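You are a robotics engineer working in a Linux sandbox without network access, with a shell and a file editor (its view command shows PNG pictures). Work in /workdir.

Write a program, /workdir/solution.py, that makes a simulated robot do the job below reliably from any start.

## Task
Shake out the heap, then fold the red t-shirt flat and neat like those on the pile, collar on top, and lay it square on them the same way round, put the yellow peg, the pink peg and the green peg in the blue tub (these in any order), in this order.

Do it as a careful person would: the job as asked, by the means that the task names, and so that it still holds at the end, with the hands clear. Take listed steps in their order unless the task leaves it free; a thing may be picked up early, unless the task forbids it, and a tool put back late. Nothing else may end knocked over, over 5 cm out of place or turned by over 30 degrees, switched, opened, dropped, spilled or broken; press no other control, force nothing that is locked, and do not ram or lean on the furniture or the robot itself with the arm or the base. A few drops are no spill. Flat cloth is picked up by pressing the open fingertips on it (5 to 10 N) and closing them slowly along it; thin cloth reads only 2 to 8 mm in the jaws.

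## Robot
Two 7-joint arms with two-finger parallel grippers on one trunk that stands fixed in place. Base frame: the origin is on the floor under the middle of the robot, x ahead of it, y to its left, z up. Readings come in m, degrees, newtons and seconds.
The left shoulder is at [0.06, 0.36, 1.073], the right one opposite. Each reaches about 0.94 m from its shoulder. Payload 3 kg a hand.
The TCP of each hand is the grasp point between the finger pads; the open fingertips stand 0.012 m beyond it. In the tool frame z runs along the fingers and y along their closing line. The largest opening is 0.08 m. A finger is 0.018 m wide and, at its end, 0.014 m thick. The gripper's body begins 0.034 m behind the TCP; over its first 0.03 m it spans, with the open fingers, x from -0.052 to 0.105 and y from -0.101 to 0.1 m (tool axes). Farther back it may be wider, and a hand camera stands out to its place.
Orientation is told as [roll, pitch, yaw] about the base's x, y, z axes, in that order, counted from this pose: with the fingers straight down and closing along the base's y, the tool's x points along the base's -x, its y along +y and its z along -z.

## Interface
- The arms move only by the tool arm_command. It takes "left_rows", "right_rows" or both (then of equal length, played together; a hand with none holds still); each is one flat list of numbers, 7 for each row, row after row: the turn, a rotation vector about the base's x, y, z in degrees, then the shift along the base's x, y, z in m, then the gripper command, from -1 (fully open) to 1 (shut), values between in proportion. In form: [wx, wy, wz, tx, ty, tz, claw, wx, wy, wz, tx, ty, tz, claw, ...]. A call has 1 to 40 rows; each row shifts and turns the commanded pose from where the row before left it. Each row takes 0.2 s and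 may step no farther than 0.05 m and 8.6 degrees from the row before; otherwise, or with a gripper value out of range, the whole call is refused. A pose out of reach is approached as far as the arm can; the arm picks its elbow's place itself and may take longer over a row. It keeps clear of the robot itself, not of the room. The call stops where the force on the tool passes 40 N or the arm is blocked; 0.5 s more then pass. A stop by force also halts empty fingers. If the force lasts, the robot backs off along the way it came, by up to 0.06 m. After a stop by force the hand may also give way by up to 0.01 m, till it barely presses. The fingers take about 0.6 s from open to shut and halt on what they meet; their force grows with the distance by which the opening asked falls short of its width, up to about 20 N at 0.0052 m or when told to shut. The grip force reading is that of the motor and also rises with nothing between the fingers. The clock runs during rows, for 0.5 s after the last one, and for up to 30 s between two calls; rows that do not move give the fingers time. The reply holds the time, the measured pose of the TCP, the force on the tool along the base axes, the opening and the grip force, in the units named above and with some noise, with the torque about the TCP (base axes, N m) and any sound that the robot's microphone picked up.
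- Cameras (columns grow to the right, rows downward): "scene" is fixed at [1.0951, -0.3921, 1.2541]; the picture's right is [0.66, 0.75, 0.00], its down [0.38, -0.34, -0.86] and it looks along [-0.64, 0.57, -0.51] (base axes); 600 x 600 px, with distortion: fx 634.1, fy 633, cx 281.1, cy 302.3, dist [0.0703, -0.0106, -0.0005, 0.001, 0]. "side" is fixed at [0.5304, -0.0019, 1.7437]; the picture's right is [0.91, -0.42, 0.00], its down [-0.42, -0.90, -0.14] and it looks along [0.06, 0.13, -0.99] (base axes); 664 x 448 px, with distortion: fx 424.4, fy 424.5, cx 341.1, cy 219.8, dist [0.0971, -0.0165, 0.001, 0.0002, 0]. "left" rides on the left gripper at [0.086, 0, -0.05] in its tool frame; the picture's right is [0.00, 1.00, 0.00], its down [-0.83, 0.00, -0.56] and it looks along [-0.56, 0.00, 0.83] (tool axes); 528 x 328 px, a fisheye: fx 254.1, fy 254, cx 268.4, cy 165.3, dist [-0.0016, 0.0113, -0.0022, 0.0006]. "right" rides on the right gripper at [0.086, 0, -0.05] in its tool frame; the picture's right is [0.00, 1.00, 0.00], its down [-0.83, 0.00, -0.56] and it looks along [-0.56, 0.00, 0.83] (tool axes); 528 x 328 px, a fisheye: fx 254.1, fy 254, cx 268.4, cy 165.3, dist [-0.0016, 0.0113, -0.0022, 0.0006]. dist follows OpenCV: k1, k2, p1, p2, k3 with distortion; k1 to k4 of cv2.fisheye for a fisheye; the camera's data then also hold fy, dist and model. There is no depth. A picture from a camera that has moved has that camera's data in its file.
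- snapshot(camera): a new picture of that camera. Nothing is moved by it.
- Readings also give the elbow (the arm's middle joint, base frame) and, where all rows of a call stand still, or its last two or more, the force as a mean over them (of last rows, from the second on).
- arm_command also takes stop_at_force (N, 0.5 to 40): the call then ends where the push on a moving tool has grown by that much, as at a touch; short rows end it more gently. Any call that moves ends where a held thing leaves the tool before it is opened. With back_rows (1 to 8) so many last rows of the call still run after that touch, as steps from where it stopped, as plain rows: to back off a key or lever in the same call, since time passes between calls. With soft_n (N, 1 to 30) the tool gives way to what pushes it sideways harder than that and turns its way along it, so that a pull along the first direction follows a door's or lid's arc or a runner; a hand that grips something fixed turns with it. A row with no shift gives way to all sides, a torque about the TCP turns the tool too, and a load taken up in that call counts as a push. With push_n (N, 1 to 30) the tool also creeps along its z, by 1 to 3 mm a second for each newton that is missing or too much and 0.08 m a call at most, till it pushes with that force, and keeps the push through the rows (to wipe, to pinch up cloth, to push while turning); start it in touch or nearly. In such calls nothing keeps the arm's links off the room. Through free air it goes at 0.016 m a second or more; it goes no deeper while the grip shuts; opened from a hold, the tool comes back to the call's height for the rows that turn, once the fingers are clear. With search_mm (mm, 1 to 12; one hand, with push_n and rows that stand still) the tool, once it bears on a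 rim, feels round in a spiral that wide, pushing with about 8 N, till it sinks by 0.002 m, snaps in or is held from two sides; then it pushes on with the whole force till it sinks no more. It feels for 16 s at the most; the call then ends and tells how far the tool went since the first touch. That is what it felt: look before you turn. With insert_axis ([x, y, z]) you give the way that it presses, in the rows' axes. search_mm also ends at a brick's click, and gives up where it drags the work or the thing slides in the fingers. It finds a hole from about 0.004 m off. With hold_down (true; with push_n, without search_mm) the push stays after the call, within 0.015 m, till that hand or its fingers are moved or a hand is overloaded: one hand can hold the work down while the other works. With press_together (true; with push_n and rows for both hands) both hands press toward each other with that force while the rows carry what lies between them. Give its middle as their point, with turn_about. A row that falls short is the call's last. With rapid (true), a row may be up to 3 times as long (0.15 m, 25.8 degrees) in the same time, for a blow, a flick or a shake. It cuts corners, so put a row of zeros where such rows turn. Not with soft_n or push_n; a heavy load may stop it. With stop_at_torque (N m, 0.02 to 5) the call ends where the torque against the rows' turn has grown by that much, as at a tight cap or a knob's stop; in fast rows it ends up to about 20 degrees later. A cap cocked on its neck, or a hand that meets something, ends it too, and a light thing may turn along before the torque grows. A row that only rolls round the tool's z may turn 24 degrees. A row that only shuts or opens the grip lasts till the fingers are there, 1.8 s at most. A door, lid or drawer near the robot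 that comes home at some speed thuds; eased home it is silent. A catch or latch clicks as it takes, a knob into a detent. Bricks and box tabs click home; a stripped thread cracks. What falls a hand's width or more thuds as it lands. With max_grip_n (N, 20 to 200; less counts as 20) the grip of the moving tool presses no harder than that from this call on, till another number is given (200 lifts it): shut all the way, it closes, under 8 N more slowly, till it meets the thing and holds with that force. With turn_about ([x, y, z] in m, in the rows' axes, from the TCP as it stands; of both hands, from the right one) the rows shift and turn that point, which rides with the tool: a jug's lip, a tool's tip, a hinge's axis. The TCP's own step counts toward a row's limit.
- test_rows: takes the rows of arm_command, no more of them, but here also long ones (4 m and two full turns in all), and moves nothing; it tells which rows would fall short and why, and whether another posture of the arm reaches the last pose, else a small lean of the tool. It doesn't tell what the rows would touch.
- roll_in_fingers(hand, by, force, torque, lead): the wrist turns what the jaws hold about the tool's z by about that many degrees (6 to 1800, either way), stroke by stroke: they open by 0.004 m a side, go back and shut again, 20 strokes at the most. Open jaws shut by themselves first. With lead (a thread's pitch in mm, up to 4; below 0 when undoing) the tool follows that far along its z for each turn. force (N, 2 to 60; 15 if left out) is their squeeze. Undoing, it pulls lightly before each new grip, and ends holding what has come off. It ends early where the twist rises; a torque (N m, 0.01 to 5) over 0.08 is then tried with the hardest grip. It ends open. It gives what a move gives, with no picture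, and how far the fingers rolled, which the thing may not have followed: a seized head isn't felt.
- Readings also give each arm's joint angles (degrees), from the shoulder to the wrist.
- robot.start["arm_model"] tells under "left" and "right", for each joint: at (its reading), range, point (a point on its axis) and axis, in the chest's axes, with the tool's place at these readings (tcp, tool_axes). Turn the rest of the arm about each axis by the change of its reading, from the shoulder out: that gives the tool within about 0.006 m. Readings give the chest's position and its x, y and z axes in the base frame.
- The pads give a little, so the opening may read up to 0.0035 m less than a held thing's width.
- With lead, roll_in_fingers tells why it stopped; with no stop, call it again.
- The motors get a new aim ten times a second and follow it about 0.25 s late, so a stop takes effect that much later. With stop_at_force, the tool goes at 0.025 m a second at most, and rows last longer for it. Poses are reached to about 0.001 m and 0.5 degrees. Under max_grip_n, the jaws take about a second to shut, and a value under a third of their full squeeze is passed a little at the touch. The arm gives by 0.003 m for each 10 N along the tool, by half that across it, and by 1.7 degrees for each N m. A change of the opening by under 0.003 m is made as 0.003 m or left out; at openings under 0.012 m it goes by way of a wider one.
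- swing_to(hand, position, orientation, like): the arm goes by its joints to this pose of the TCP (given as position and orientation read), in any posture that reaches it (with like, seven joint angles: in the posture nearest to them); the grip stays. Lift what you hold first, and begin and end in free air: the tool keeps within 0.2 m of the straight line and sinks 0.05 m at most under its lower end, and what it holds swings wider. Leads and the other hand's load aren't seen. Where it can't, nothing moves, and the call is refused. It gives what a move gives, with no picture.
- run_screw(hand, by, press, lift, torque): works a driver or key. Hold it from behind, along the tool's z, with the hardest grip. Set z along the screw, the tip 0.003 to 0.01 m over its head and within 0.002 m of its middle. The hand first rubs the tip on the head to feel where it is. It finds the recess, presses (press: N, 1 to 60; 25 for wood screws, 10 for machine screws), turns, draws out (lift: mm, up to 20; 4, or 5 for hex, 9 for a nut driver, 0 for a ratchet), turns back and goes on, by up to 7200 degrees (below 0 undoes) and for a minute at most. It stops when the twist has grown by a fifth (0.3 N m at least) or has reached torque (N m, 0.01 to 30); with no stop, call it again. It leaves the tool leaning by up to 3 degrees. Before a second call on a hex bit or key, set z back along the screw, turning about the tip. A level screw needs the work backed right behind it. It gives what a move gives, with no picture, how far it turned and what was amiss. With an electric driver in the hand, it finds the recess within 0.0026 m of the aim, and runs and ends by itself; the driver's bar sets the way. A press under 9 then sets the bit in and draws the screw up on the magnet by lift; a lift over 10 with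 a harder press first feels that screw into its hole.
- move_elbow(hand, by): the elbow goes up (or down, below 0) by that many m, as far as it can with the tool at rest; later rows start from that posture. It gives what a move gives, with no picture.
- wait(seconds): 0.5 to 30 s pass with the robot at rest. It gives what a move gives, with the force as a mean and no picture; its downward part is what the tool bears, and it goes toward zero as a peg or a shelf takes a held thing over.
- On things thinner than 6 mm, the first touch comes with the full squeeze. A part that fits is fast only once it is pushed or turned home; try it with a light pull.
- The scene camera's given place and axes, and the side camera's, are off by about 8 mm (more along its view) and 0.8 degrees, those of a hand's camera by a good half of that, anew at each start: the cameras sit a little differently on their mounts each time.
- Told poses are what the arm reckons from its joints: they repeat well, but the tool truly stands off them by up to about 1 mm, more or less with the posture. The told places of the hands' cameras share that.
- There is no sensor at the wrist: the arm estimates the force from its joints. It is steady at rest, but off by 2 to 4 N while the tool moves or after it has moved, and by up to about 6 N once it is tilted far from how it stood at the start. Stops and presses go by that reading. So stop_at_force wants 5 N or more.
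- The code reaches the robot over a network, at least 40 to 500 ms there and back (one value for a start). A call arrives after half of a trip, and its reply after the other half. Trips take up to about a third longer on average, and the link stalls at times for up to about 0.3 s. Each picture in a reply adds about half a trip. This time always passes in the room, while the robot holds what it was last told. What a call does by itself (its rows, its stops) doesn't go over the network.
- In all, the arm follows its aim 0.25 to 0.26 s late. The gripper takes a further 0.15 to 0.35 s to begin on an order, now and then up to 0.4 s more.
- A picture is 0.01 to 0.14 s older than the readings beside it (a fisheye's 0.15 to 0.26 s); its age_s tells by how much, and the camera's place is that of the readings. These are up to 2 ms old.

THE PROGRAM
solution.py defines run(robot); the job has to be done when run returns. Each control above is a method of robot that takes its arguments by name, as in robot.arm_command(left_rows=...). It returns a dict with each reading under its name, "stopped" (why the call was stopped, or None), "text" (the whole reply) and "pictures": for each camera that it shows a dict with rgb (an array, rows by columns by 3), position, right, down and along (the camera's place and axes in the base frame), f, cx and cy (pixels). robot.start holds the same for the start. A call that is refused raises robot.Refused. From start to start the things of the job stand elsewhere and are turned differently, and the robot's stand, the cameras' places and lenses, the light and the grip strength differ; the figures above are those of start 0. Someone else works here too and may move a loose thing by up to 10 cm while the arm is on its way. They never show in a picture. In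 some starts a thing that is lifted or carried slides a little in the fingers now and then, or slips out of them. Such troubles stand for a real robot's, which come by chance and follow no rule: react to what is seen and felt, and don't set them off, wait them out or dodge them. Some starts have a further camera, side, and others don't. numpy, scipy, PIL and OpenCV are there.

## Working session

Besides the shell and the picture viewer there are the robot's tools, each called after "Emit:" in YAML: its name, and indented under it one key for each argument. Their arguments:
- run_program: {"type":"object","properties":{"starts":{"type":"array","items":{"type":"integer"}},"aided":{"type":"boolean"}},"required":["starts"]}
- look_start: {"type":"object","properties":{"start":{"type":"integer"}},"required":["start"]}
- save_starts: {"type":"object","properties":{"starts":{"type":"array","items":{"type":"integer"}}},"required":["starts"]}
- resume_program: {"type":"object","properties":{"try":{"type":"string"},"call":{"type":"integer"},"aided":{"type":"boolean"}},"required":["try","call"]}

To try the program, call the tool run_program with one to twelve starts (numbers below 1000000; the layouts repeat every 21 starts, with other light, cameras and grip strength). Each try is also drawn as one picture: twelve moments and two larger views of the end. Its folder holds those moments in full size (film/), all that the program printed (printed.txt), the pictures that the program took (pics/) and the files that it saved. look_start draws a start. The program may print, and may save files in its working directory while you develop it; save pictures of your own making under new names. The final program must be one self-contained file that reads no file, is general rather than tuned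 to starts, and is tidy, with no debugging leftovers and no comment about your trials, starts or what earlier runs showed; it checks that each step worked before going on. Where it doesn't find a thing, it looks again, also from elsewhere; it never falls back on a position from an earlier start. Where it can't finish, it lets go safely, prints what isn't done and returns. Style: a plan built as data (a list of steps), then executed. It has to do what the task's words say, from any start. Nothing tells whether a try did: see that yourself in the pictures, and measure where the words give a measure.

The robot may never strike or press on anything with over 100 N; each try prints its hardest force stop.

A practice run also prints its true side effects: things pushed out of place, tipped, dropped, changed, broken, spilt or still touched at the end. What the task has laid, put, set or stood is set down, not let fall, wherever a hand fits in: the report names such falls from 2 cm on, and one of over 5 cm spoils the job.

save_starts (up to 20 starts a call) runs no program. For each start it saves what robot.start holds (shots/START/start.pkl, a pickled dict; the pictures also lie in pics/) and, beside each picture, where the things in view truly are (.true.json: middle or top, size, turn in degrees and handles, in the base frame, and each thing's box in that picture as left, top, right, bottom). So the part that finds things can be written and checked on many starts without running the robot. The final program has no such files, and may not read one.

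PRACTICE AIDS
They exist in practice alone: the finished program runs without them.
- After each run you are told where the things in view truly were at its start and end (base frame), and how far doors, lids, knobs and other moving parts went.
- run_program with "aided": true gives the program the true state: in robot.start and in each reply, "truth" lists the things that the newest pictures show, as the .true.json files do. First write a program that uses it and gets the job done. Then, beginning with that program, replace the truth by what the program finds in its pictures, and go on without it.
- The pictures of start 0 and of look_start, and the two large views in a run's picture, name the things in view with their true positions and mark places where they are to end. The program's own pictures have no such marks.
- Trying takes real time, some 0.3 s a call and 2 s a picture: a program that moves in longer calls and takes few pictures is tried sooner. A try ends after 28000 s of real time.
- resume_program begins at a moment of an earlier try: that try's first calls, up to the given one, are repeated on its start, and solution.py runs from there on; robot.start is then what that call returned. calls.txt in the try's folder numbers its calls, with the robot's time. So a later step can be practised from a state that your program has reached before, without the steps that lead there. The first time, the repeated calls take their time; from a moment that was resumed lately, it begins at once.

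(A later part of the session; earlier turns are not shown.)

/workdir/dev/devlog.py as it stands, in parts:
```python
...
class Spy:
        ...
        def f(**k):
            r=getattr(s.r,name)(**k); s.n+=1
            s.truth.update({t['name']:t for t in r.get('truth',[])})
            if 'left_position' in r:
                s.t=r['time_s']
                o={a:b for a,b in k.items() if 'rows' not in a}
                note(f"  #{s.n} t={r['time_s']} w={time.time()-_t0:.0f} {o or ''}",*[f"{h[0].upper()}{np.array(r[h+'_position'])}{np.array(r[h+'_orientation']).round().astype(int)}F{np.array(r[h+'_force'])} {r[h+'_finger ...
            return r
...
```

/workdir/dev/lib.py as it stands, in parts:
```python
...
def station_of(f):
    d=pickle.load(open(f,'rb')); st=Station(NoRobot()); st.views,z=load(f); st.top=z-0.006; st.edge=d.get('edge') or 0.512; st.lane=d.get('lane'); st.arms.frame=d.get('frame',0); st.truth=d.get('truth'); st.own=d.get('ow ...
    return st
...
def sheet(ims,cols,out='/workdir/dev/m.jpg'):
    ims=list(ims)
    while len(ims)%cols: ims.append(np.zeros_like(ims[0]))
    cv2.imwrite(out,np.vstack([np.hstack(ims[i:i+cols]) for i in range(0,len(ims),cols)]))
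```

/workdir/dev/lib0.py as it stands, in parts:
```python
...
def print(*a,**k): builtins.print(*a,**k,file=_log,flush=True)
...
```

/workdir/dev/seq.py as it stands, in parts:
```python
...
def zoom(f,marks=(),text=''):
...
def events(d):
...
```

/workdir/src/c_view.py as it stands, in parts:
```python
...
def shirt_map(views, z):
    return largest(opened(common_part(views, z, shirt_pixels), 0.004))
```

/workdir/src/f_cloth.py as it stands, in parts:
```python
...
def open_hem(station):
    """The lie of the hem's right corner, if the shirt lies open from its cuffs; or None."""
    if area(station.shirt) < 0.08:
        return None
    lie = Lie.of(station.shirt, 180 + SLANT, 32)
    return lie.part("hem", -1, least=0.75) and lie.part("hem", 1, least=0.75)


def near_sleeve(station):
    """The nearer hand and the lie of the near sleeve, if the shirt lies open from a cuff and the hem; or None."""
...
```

View /workdir/dev/m.jpg

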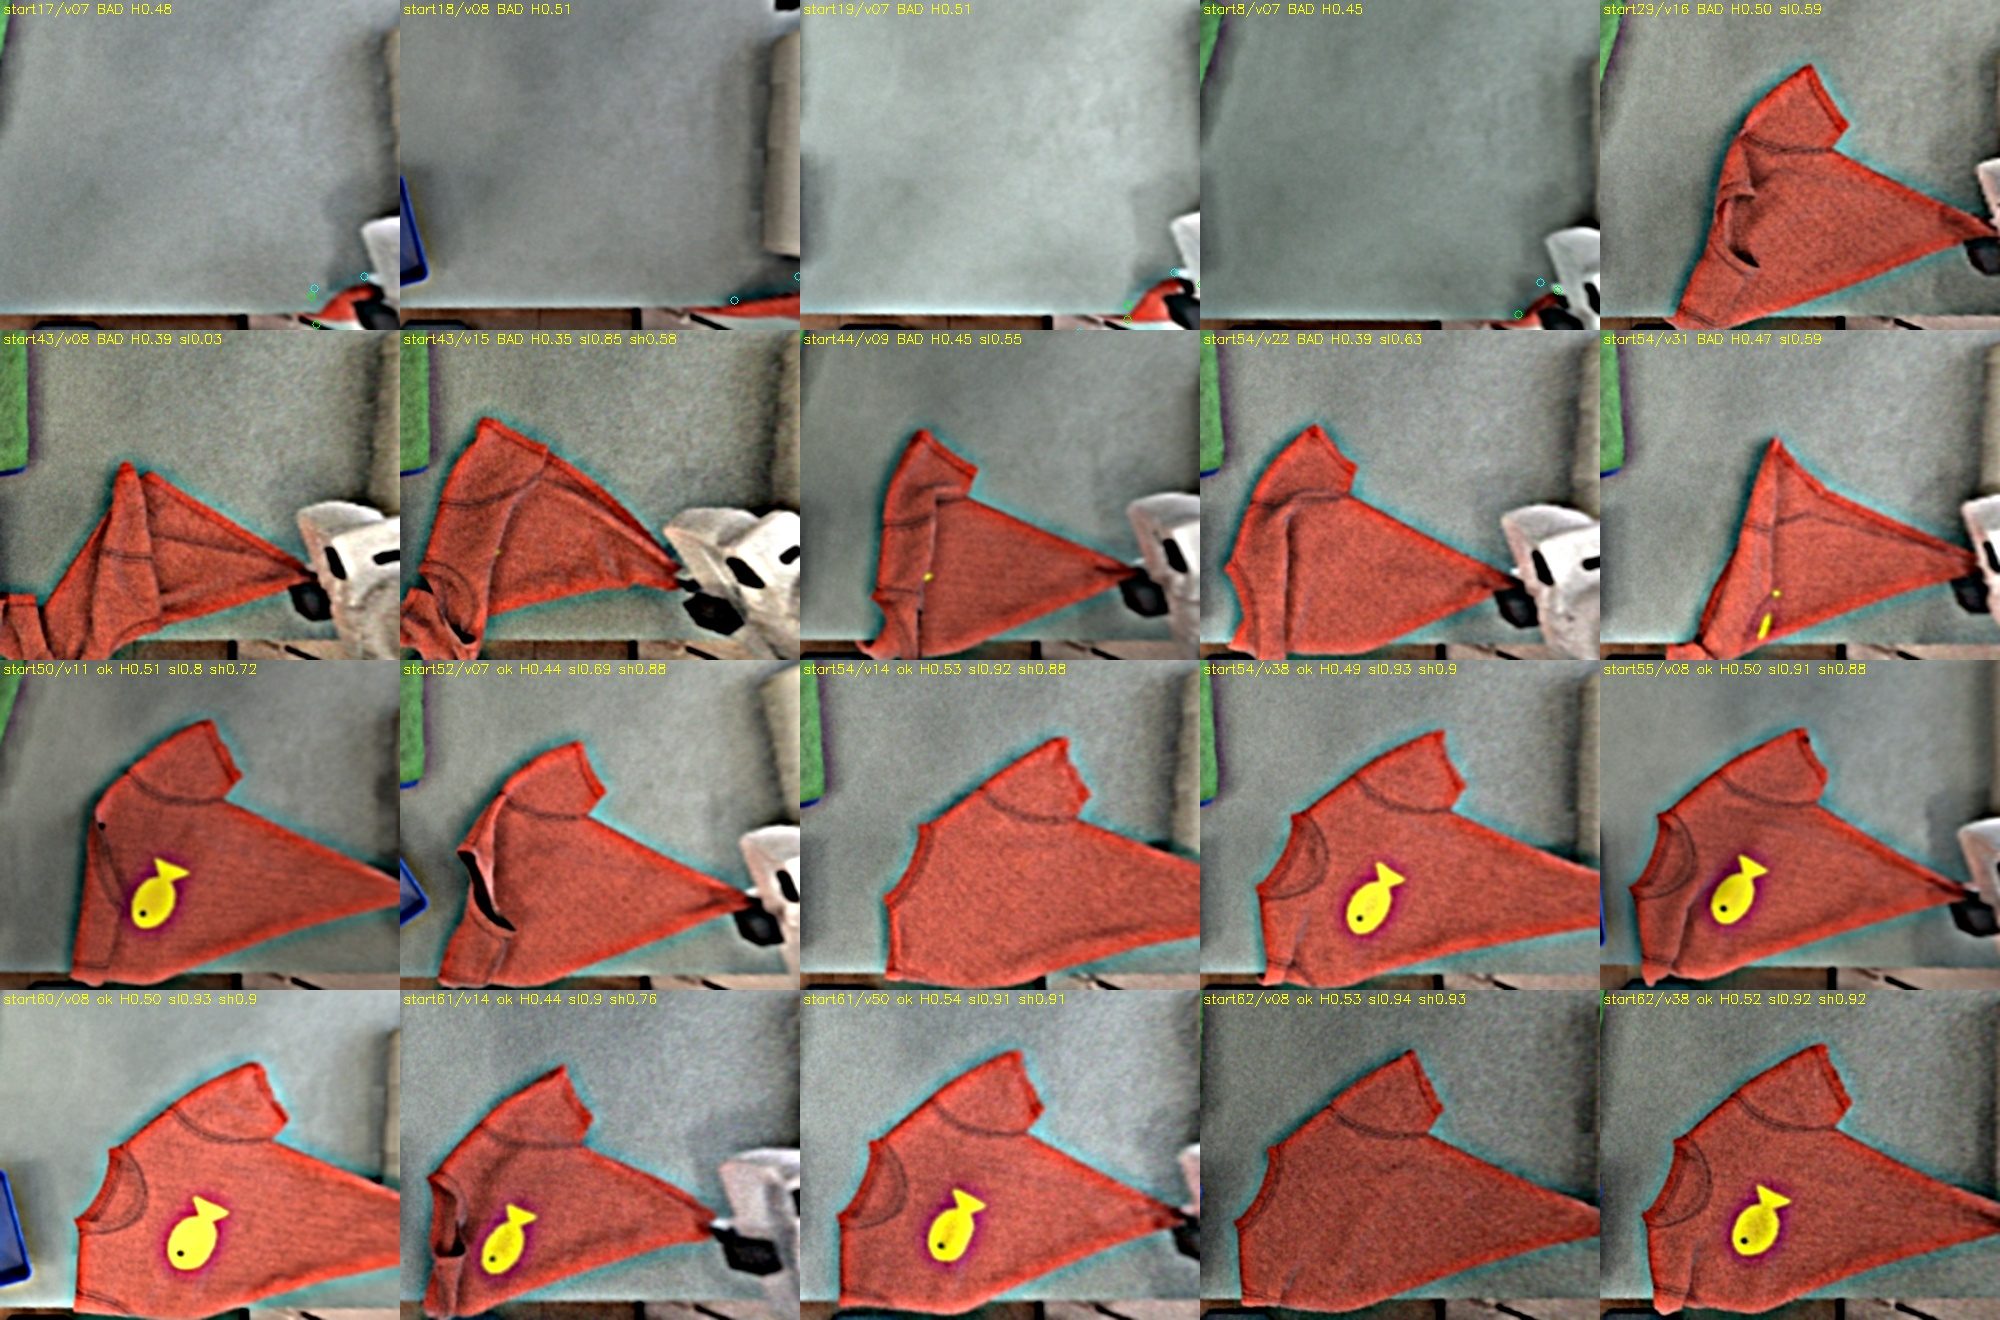

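```bash
cd /workdir && cat > /tmp/a.py <<'E'
import glob,re,numpy as np
for d in sorted(glob.glob('runs/04[35]_start*')):
    L=open(d+'/log.txt').read().split('\n'); step=''
    for i,l in enumerate(L):
        if l.startswith('STEP'): step=l.split()[1]
        if "'stop_at_force': 5" in l and step=='lay':
            def pf(l): return [(np.array(a.split(),float),np.array(f.split(),float)) for a,f in re.findall(r' [LR]\[([^]]*)\]\[[^]]*\]F\[([^]]*)\]',l)]
            a,b=pf(L[i-1]),pf(l)
            if len(a)<2: continue
            print(d[5:],'w0 %.2f w %.3f'%(a[0][0][1]-a[1][0][1],b[0][0][1]-b[1][0][1]),'yL %.2f'%b[0][0][1],'F0',a[0][1][1],a[1][1][1],'F',b[0][1][1],b[1][1][1],re.findall(r'stopped in row \d+ \(\w+',l), re.findall(r'J\[[^]]*\]',l)[0])
E
python3 /tmp/a.py
```

```text
043_start21 w0 0.37 w 0.512 yL 0.12 F0 0.0 2.4 F -4.1 6.6 ['stopped in row 16 (left'] J[  9   3  14  99   1  65 -67]
043_start28 w0 0.39 w 0.474 yL 0.19 F0 -1.4 0.9 F -3.3 0.3 ['stopped in row 10 (right'] J[ -13   -2   29  105    2   63 -134]
043_start29 w0 0.40 w 0.533 yL 0.23 F0 -1.6 1.7 F -1.4 2.9 ['stopped in row 15 (right'] J[  7  -2   6 105   2  64 -78]
043_start34 w0 0.41 w 0.538 yL 0.22 F0 0.6 0.6 F -2.6 3.5 ['stopped in row 16 (left'] J[  5  -3   8 107   2  64 -77]
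043_start34 w0 0.41 w 0.530 yL 0.22 F0 0.8 0.9 F -1.7 3.3 ['stopped in row 15 (left'] J[  9  -3   5 107   2  63 -76]
043_start35 w0 0.42 w 0.544 yL 0.18 F0 -3.5 0.9 F -5.7 3.6 ['stopped in row 15 (right'] J[  5  -1  13 105   2  64 -89]
043_start36 w0 0.41 w 0.533 yL 0.29 F0 0.4 0.2 F -2.1 3.3 ['stopped in row 14 (left'] J[  4  -6   2 110   2  63 -99]
043_start38 w0 0.39 w 0.546 yL 0.26 F0 0.5 2.9 F -4.6 2.3 ['stopped in row 18 (left'] J[  2  -4   7 108   3  63 -82]
043_start39 w0 0.42 w 0.543 yL 0.15 F0 -0.1 0.1 F -1.7 3.0 ['stopped in row 14 (left'] J[  7   1  13 102   1  64 -86]
045_start43 w0 0.31 w 0.416 yL 0.12 F0 -3.7 0.2 F -4.9 2.7 ['stopped in row 13 (right'] J[ -1   4  24  99   0  64 -97]
045_start43 w0 0.35 w 0.379 yL 0.10 F0 -3.6 -0.1 F -4.2 -0.7 ['stopped in row 5 (left'] J[  -8    6   34   97   -4   66 -154]
045_start43 w0 0.34 w 0.383 yL 0.10 F0 -3.0 0.1 F -4.4 1.0 ['stopped in row 6 (left'] J[ -12    6   38   98   -4   65 -138]
045_start44 w0 0.37 w 0.483 yL 0.11 F0 1.7 3.0 F -1.8 5.4 ['stopped in row 14 (right'] J[ -18    3   42  100   -1   64 -189]
045_start44 w0 0.41 w 0.512 yL 0.13 F0 -0.2 1.4 F -3.5 4.5 ['stopped in row 13 (left'] J[ -24    2   47  101   -1   64 -189]
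045_start46 w0 0.35 w 0.497 yL 0.16 F0 -1.5 -1.2 F -2.8 2.5 ['stopped in row 17 (right'] J[ -16    0   34  103    2   64 -147]
045_start46 w0 0.43 w 0.562 yL 0.20 F0 -1.7 -0.3 F -3.7 1.9 ['stopped in row 16 (left'] J[  5  -2  10 106   2  64 -75]
045_start50 w0 0.40 w 0.541 yL 0.23 F0 -1.2 0.5 F -3.8 4.2 ['stopped in row 17 (left'] J[  8  -3   4 106   2  64 -79]
045_start52 w0 0.37 w 0.473 yL 0.24 F0 0.7 0.8 F -2.7 4.2 ['stopped in row 12 (left'] J[  0  -3  11 107   2  63 -94]
045_start54 w0 0.43 w 0.563 yL 0.16 F0 1.4 1.9 F -5.1 6.0 ['stopped in row 16 (left'] J[  8   0  10 103   2  64 -72]
045_start54 w0 0.35 w 0.416 yL 0.09 F0 -0.9 1.1 F -3.6 4.8 ['stopped in row 9 (right'] J[  -5    6   31   97   -3   66 -123]
045_start54 w0 0.38 w 0.502 yL 0.13 F0 -0.4 1.3 F -2.3 4.5 ['stopped in row 14 (right'] J[  2   2  20 101   1  64 -99]
045_start54 w0 0.42 w 0.523 yL 0.14 F0 0.7 0.2 F -2.6 1.9 ['stopped in row 13 (left'] J[ 13   2   8 101   1  64 -69]
045_start55 w0 0.41 w 0.531 yL 0.22 F0 0.6 1.4 F -2.0 2.8 ['stopped in row 14 (left'] J[  4  -3   9 107   2  64 -77]
045_start60 w0 0.42 w 0.534 yL 0.15 F0 -0.4 0.8 F -2.8 2.0 ['stopped in row 14 (right'] J[  8   1  12 102   1  64 -70]
045_start61 w0 0.41 w 0.470 yL 0.24 F0 1.2 -0.8 F -1.2 1.5 ['stopped in row 8 (left'] J[  -1   -4   12  108    2   63 -124]
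045_start61 w0 0.43 w 0.566 yL 0.28 F0 0.2 0.4 F -2.8 4.1 ['stopped in row 17 (right'] J[ 14  -6  -7 110   1  63 -83]
045_start62 w0 0.42 w 0.556 yL 0.17 F0 -2.2 0.5 F -5.4 4.7 ['stopped in row 17 (right'] J[  5   0  13 104   2  64 -72]
045_start62 w0 0.41 w 0.550 yL 0.16 F0 -0.7 1.0 F -5.5 4.5 ['stopped in row 17 (right'] J[ -2   0  20 104   2  64 -72]
```

```bash
cd /workdir && python3 dev/seq.py 5 045_43:4-8 045_43:12-16 045_44:5-9 045_54:19-22 045_54:26-31
```

```text
(no output)
```

View /workdir/dev/m.jpg

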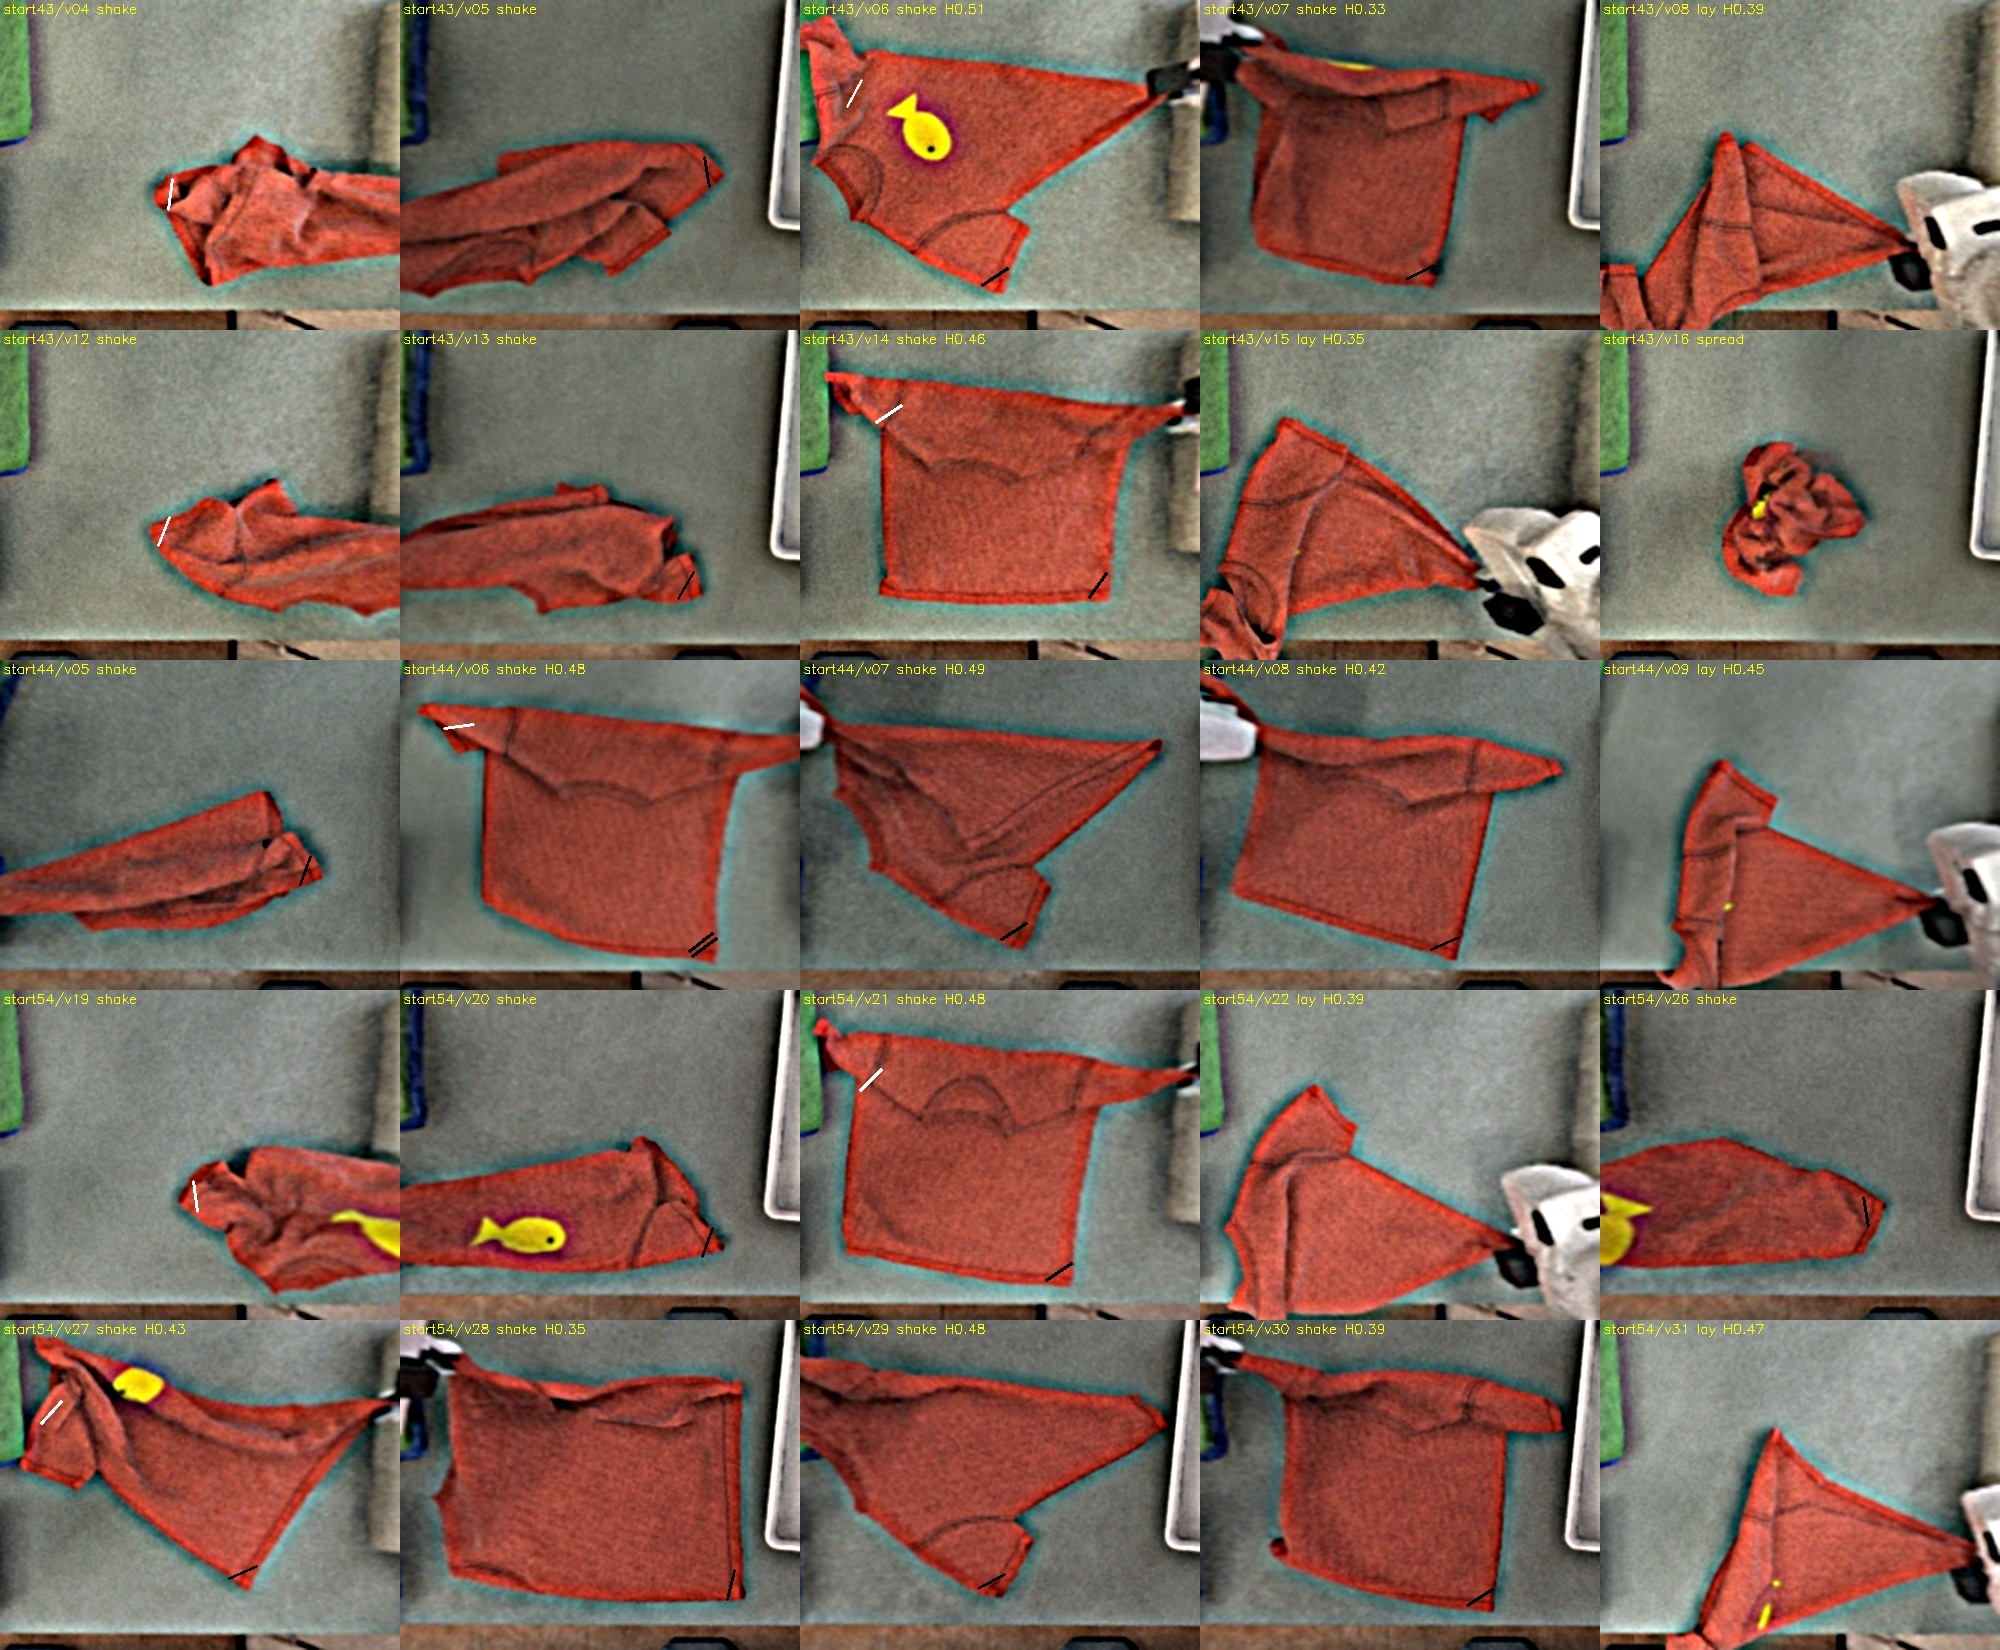

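```bash
cd /workdir && cat > dev/t_first.py <<'E'
exec(open('/workdir/dev/seq.py').read().split("if __name__")[0])
cnt=collections.Counter(); ims=[]
for d in sorted(sum([glob.glob(f'runs/{r}_start*') for r in sys.argv[1:]],[])):
    if not os.path.exists(d+'/log.txt'): continue
    ev=events('/workdir/'+d); seq=[]
    for k,e in enumerate(ev):
        if e[3]=='shake' and e[4]:
            st=station_of(e[0]); st.shirt=shirt_map(st.views,st.top+0.006)
            first=not ev[k-1][4]
            s='open' if open_hem(st) else (near_sleeve(st) or ['none'])[0]
            cnt[first,s]+=1; seq.append(('*' if first else '')+s)
            if s in('none','left'): ims.append(zoom(e[0],e[1],s+e[2][5:]))
    print(d[5:],*seq)
print(cnt); sheet(ims[-25:],5)
E
python3 dev/t_first.py 041 042 043 045 | tail -42
```

```text
041_start1 *none *left *right *none *none *none *none *open right *none *left *right
041_start10 *open right *right *left *none *right
041_start12 *open right *right *none *right *right *right *right
041_start13 *open right *right *open none *right *open right
041_start15 *left *right *right *right
041_start18 *left *right *right *right *right *open right *right *right *none *left *right
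041_start2 *open right *left *right
041_start20 *left *left *right *none *none *open none *right *right
041_start4 *none *left *right *left *open right *right *left *right
041_start5 *right *none *open right *none *left *right *none *open right
041_start7 *left *right
042_start0 *left open
042_start11 *none *none *left open
042_start13 *none *left open
042_start14 *none *left open
042_start15 *left open
042_start17 *open
042_start18 *left open
042_start19 *open
042_start3 *left open
042_start5 *right open
042_start6 *left open
042_start8 *open
043_start21 *left open
043_start28 *none *none *none *right open
043_start29 *right none *right none *none *left open
043_start34 *left open *left open
043_start35 *left open
043_start36 *left open
043_start38 *none *left open
043_start39 *left open
045_start43 *right open *open *open
045_start44 *right right open *open
045_start46 *open *none *none *left open
045_start50 *right none *left open *none
045_start52 *open
045_start54 *right right none *none *left open *open *right right right open *left open
045_start55 *left open
045_start60 *left open
045_start61 *left none *left none *right open *none *none *left none *none *right left left *left open
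045_start62 *left open *left open
Counter({(True, 'left'): 45, (True, 'right'): 45, (True, 'none'): 34, (False, 'open'): 31, (True, 'open'): 21, (False, 'right'): 14, (False, 'none'): 9, (False, 'left'): 2})
```

```bash
cd /workdir && grep -E "^(PILE|PEG|TUB|SLIDE)" runs/045_start60/log.txt | cut -c1-150 | tail -22; cat dev/t_pegs.py; python3 -c "
import cv2,numpy as np
ims=[cv2.imread('runs/045_start%s.jpg'%s) for s in ('60/v39_over','60/v40_hover','54/v63_over','54/v64_hover')]
cv2.imwrite('dev/m.jpg',np.vstack([np.hstack(ims[:2]),np.hstack(ims[2:])]))"
```

```text
PILE [ 0.811  0.013 -1.998] None None
SLIDE right 90 [ 0.787 -0.091  0.758 88.002  0.767 21.987] [ 0.773  0.063  0.758 66.166  8.89  20.124] goal [  0.834   0.151 -23.834]
TUB [0.62  0.183] 14.931418418884277 [0.14  0.123] None
PILE [  0.832   0.143 -21.344] None None
SLIDE left 90 [   0.775    0.053    0.758 -111.344    8.007   20.491] [   0.826    0.183    0.758 -111.344    8.007   20.491] goal [  0.883   0.273 -2
TUB [0.619 0.184] 14.03624439239502 [0.139 0.122] None
PILE [  0.883   0.263 -18.812] None None
TUB [0.61 0.18] 15.255118370056152 [0.141 0.119] None
PEG yellow (array([0.547, 0.369]), np.float64(71.56505584716797), array([0.094, 0.032])) None
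TUB [0.611 0.183] 15.255120277404785 [0.142 0.119] None
TUB [0.61  0.182] 14.620875358581543 [0.141 0.119] None
PEG pink (array([0.608, 0.398]), np.float64(102.52880859375), array([0.091, 0.032])) None
TUB [0.612 0.183] 14.743562698364258 [0.142 0.119] None
TUB [0.61  0.182] 15.52410888671875 [0.14  0.119] None
PEG green (array([0.675, 0.351]), np.float64(90.0), array([0.094, 0.034])) None
TUB [0.611 0.181] 15.64224624633789 [0.143 0.119] None
PEG green (array([0.68, 0.35]), np.float64(97.12501668930054), array([0.096, 0.035])) None
TUB [0.611 0.182] 15.068489074707031 [0.143 0.119] None
PEG green (array([0.675, 0.35 ]), np.float64(90.0), array([0.096, 0.034])) None
TUB [0.612 0.182] 14.931416511535645 [0.142 0.119] None
PEG green (array([0.68, 0.35]), np.float64(95.71059226989746), array([0.094, 0.034])) None
TUB [0.611 0.182] 15.068489074707031 [0.142 0.119] None
exec(open('/workdir/dev/dry.py').read().split("if __name__")[0])
rng=np.random.default_rng(0)
for n in [n for n in range(21) if n not in (9,16)]:
    st=setup(n); st.things.pop('low things'); st.chart('tub',rect_map(*st.T['blue tub']),0.05); c,a,_=st.T['folded green t-shirt']; tub=st.T['blue tub'][0][:2],st.T['blue tub'][1]+90
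    out=[]
    for sh in ((0,0,0),(-0.025,0,0),(-0.015,0.02,-10),(-0.015,0.02,10)):
        st.chart('pile',pile_map(np.r_[c[:2],a+90]+sh),STACK_HEIGHT)
        m=grown(rect_map(*st.T['green peg']),0.004)
        try:
            p,g=peg_grasp(st,'left',m,m&False); o=f'al{np.linalg.norm(p[:2]-middle(m))*1000:2.0f} off{wrap(p[3]-long_axis(m),period=180):3.0f} roll{p[4:]@towards(p[3]+90):3.0f}'
        except Trouble: o='NONE'
        g=pose(np.array([0.57,0.45]),st.top+0.017,-90); r=[peg_release(st,'left',g,0,tub,s) for s in PEGS.values()]
        out.append(o+f' yaw{r[0][3]:4.0f} z'+','.join(f'{(q[2]-st.top)*1000:.0f}' for q in r))
    print(n,' | '.join(out),flush=True)
```

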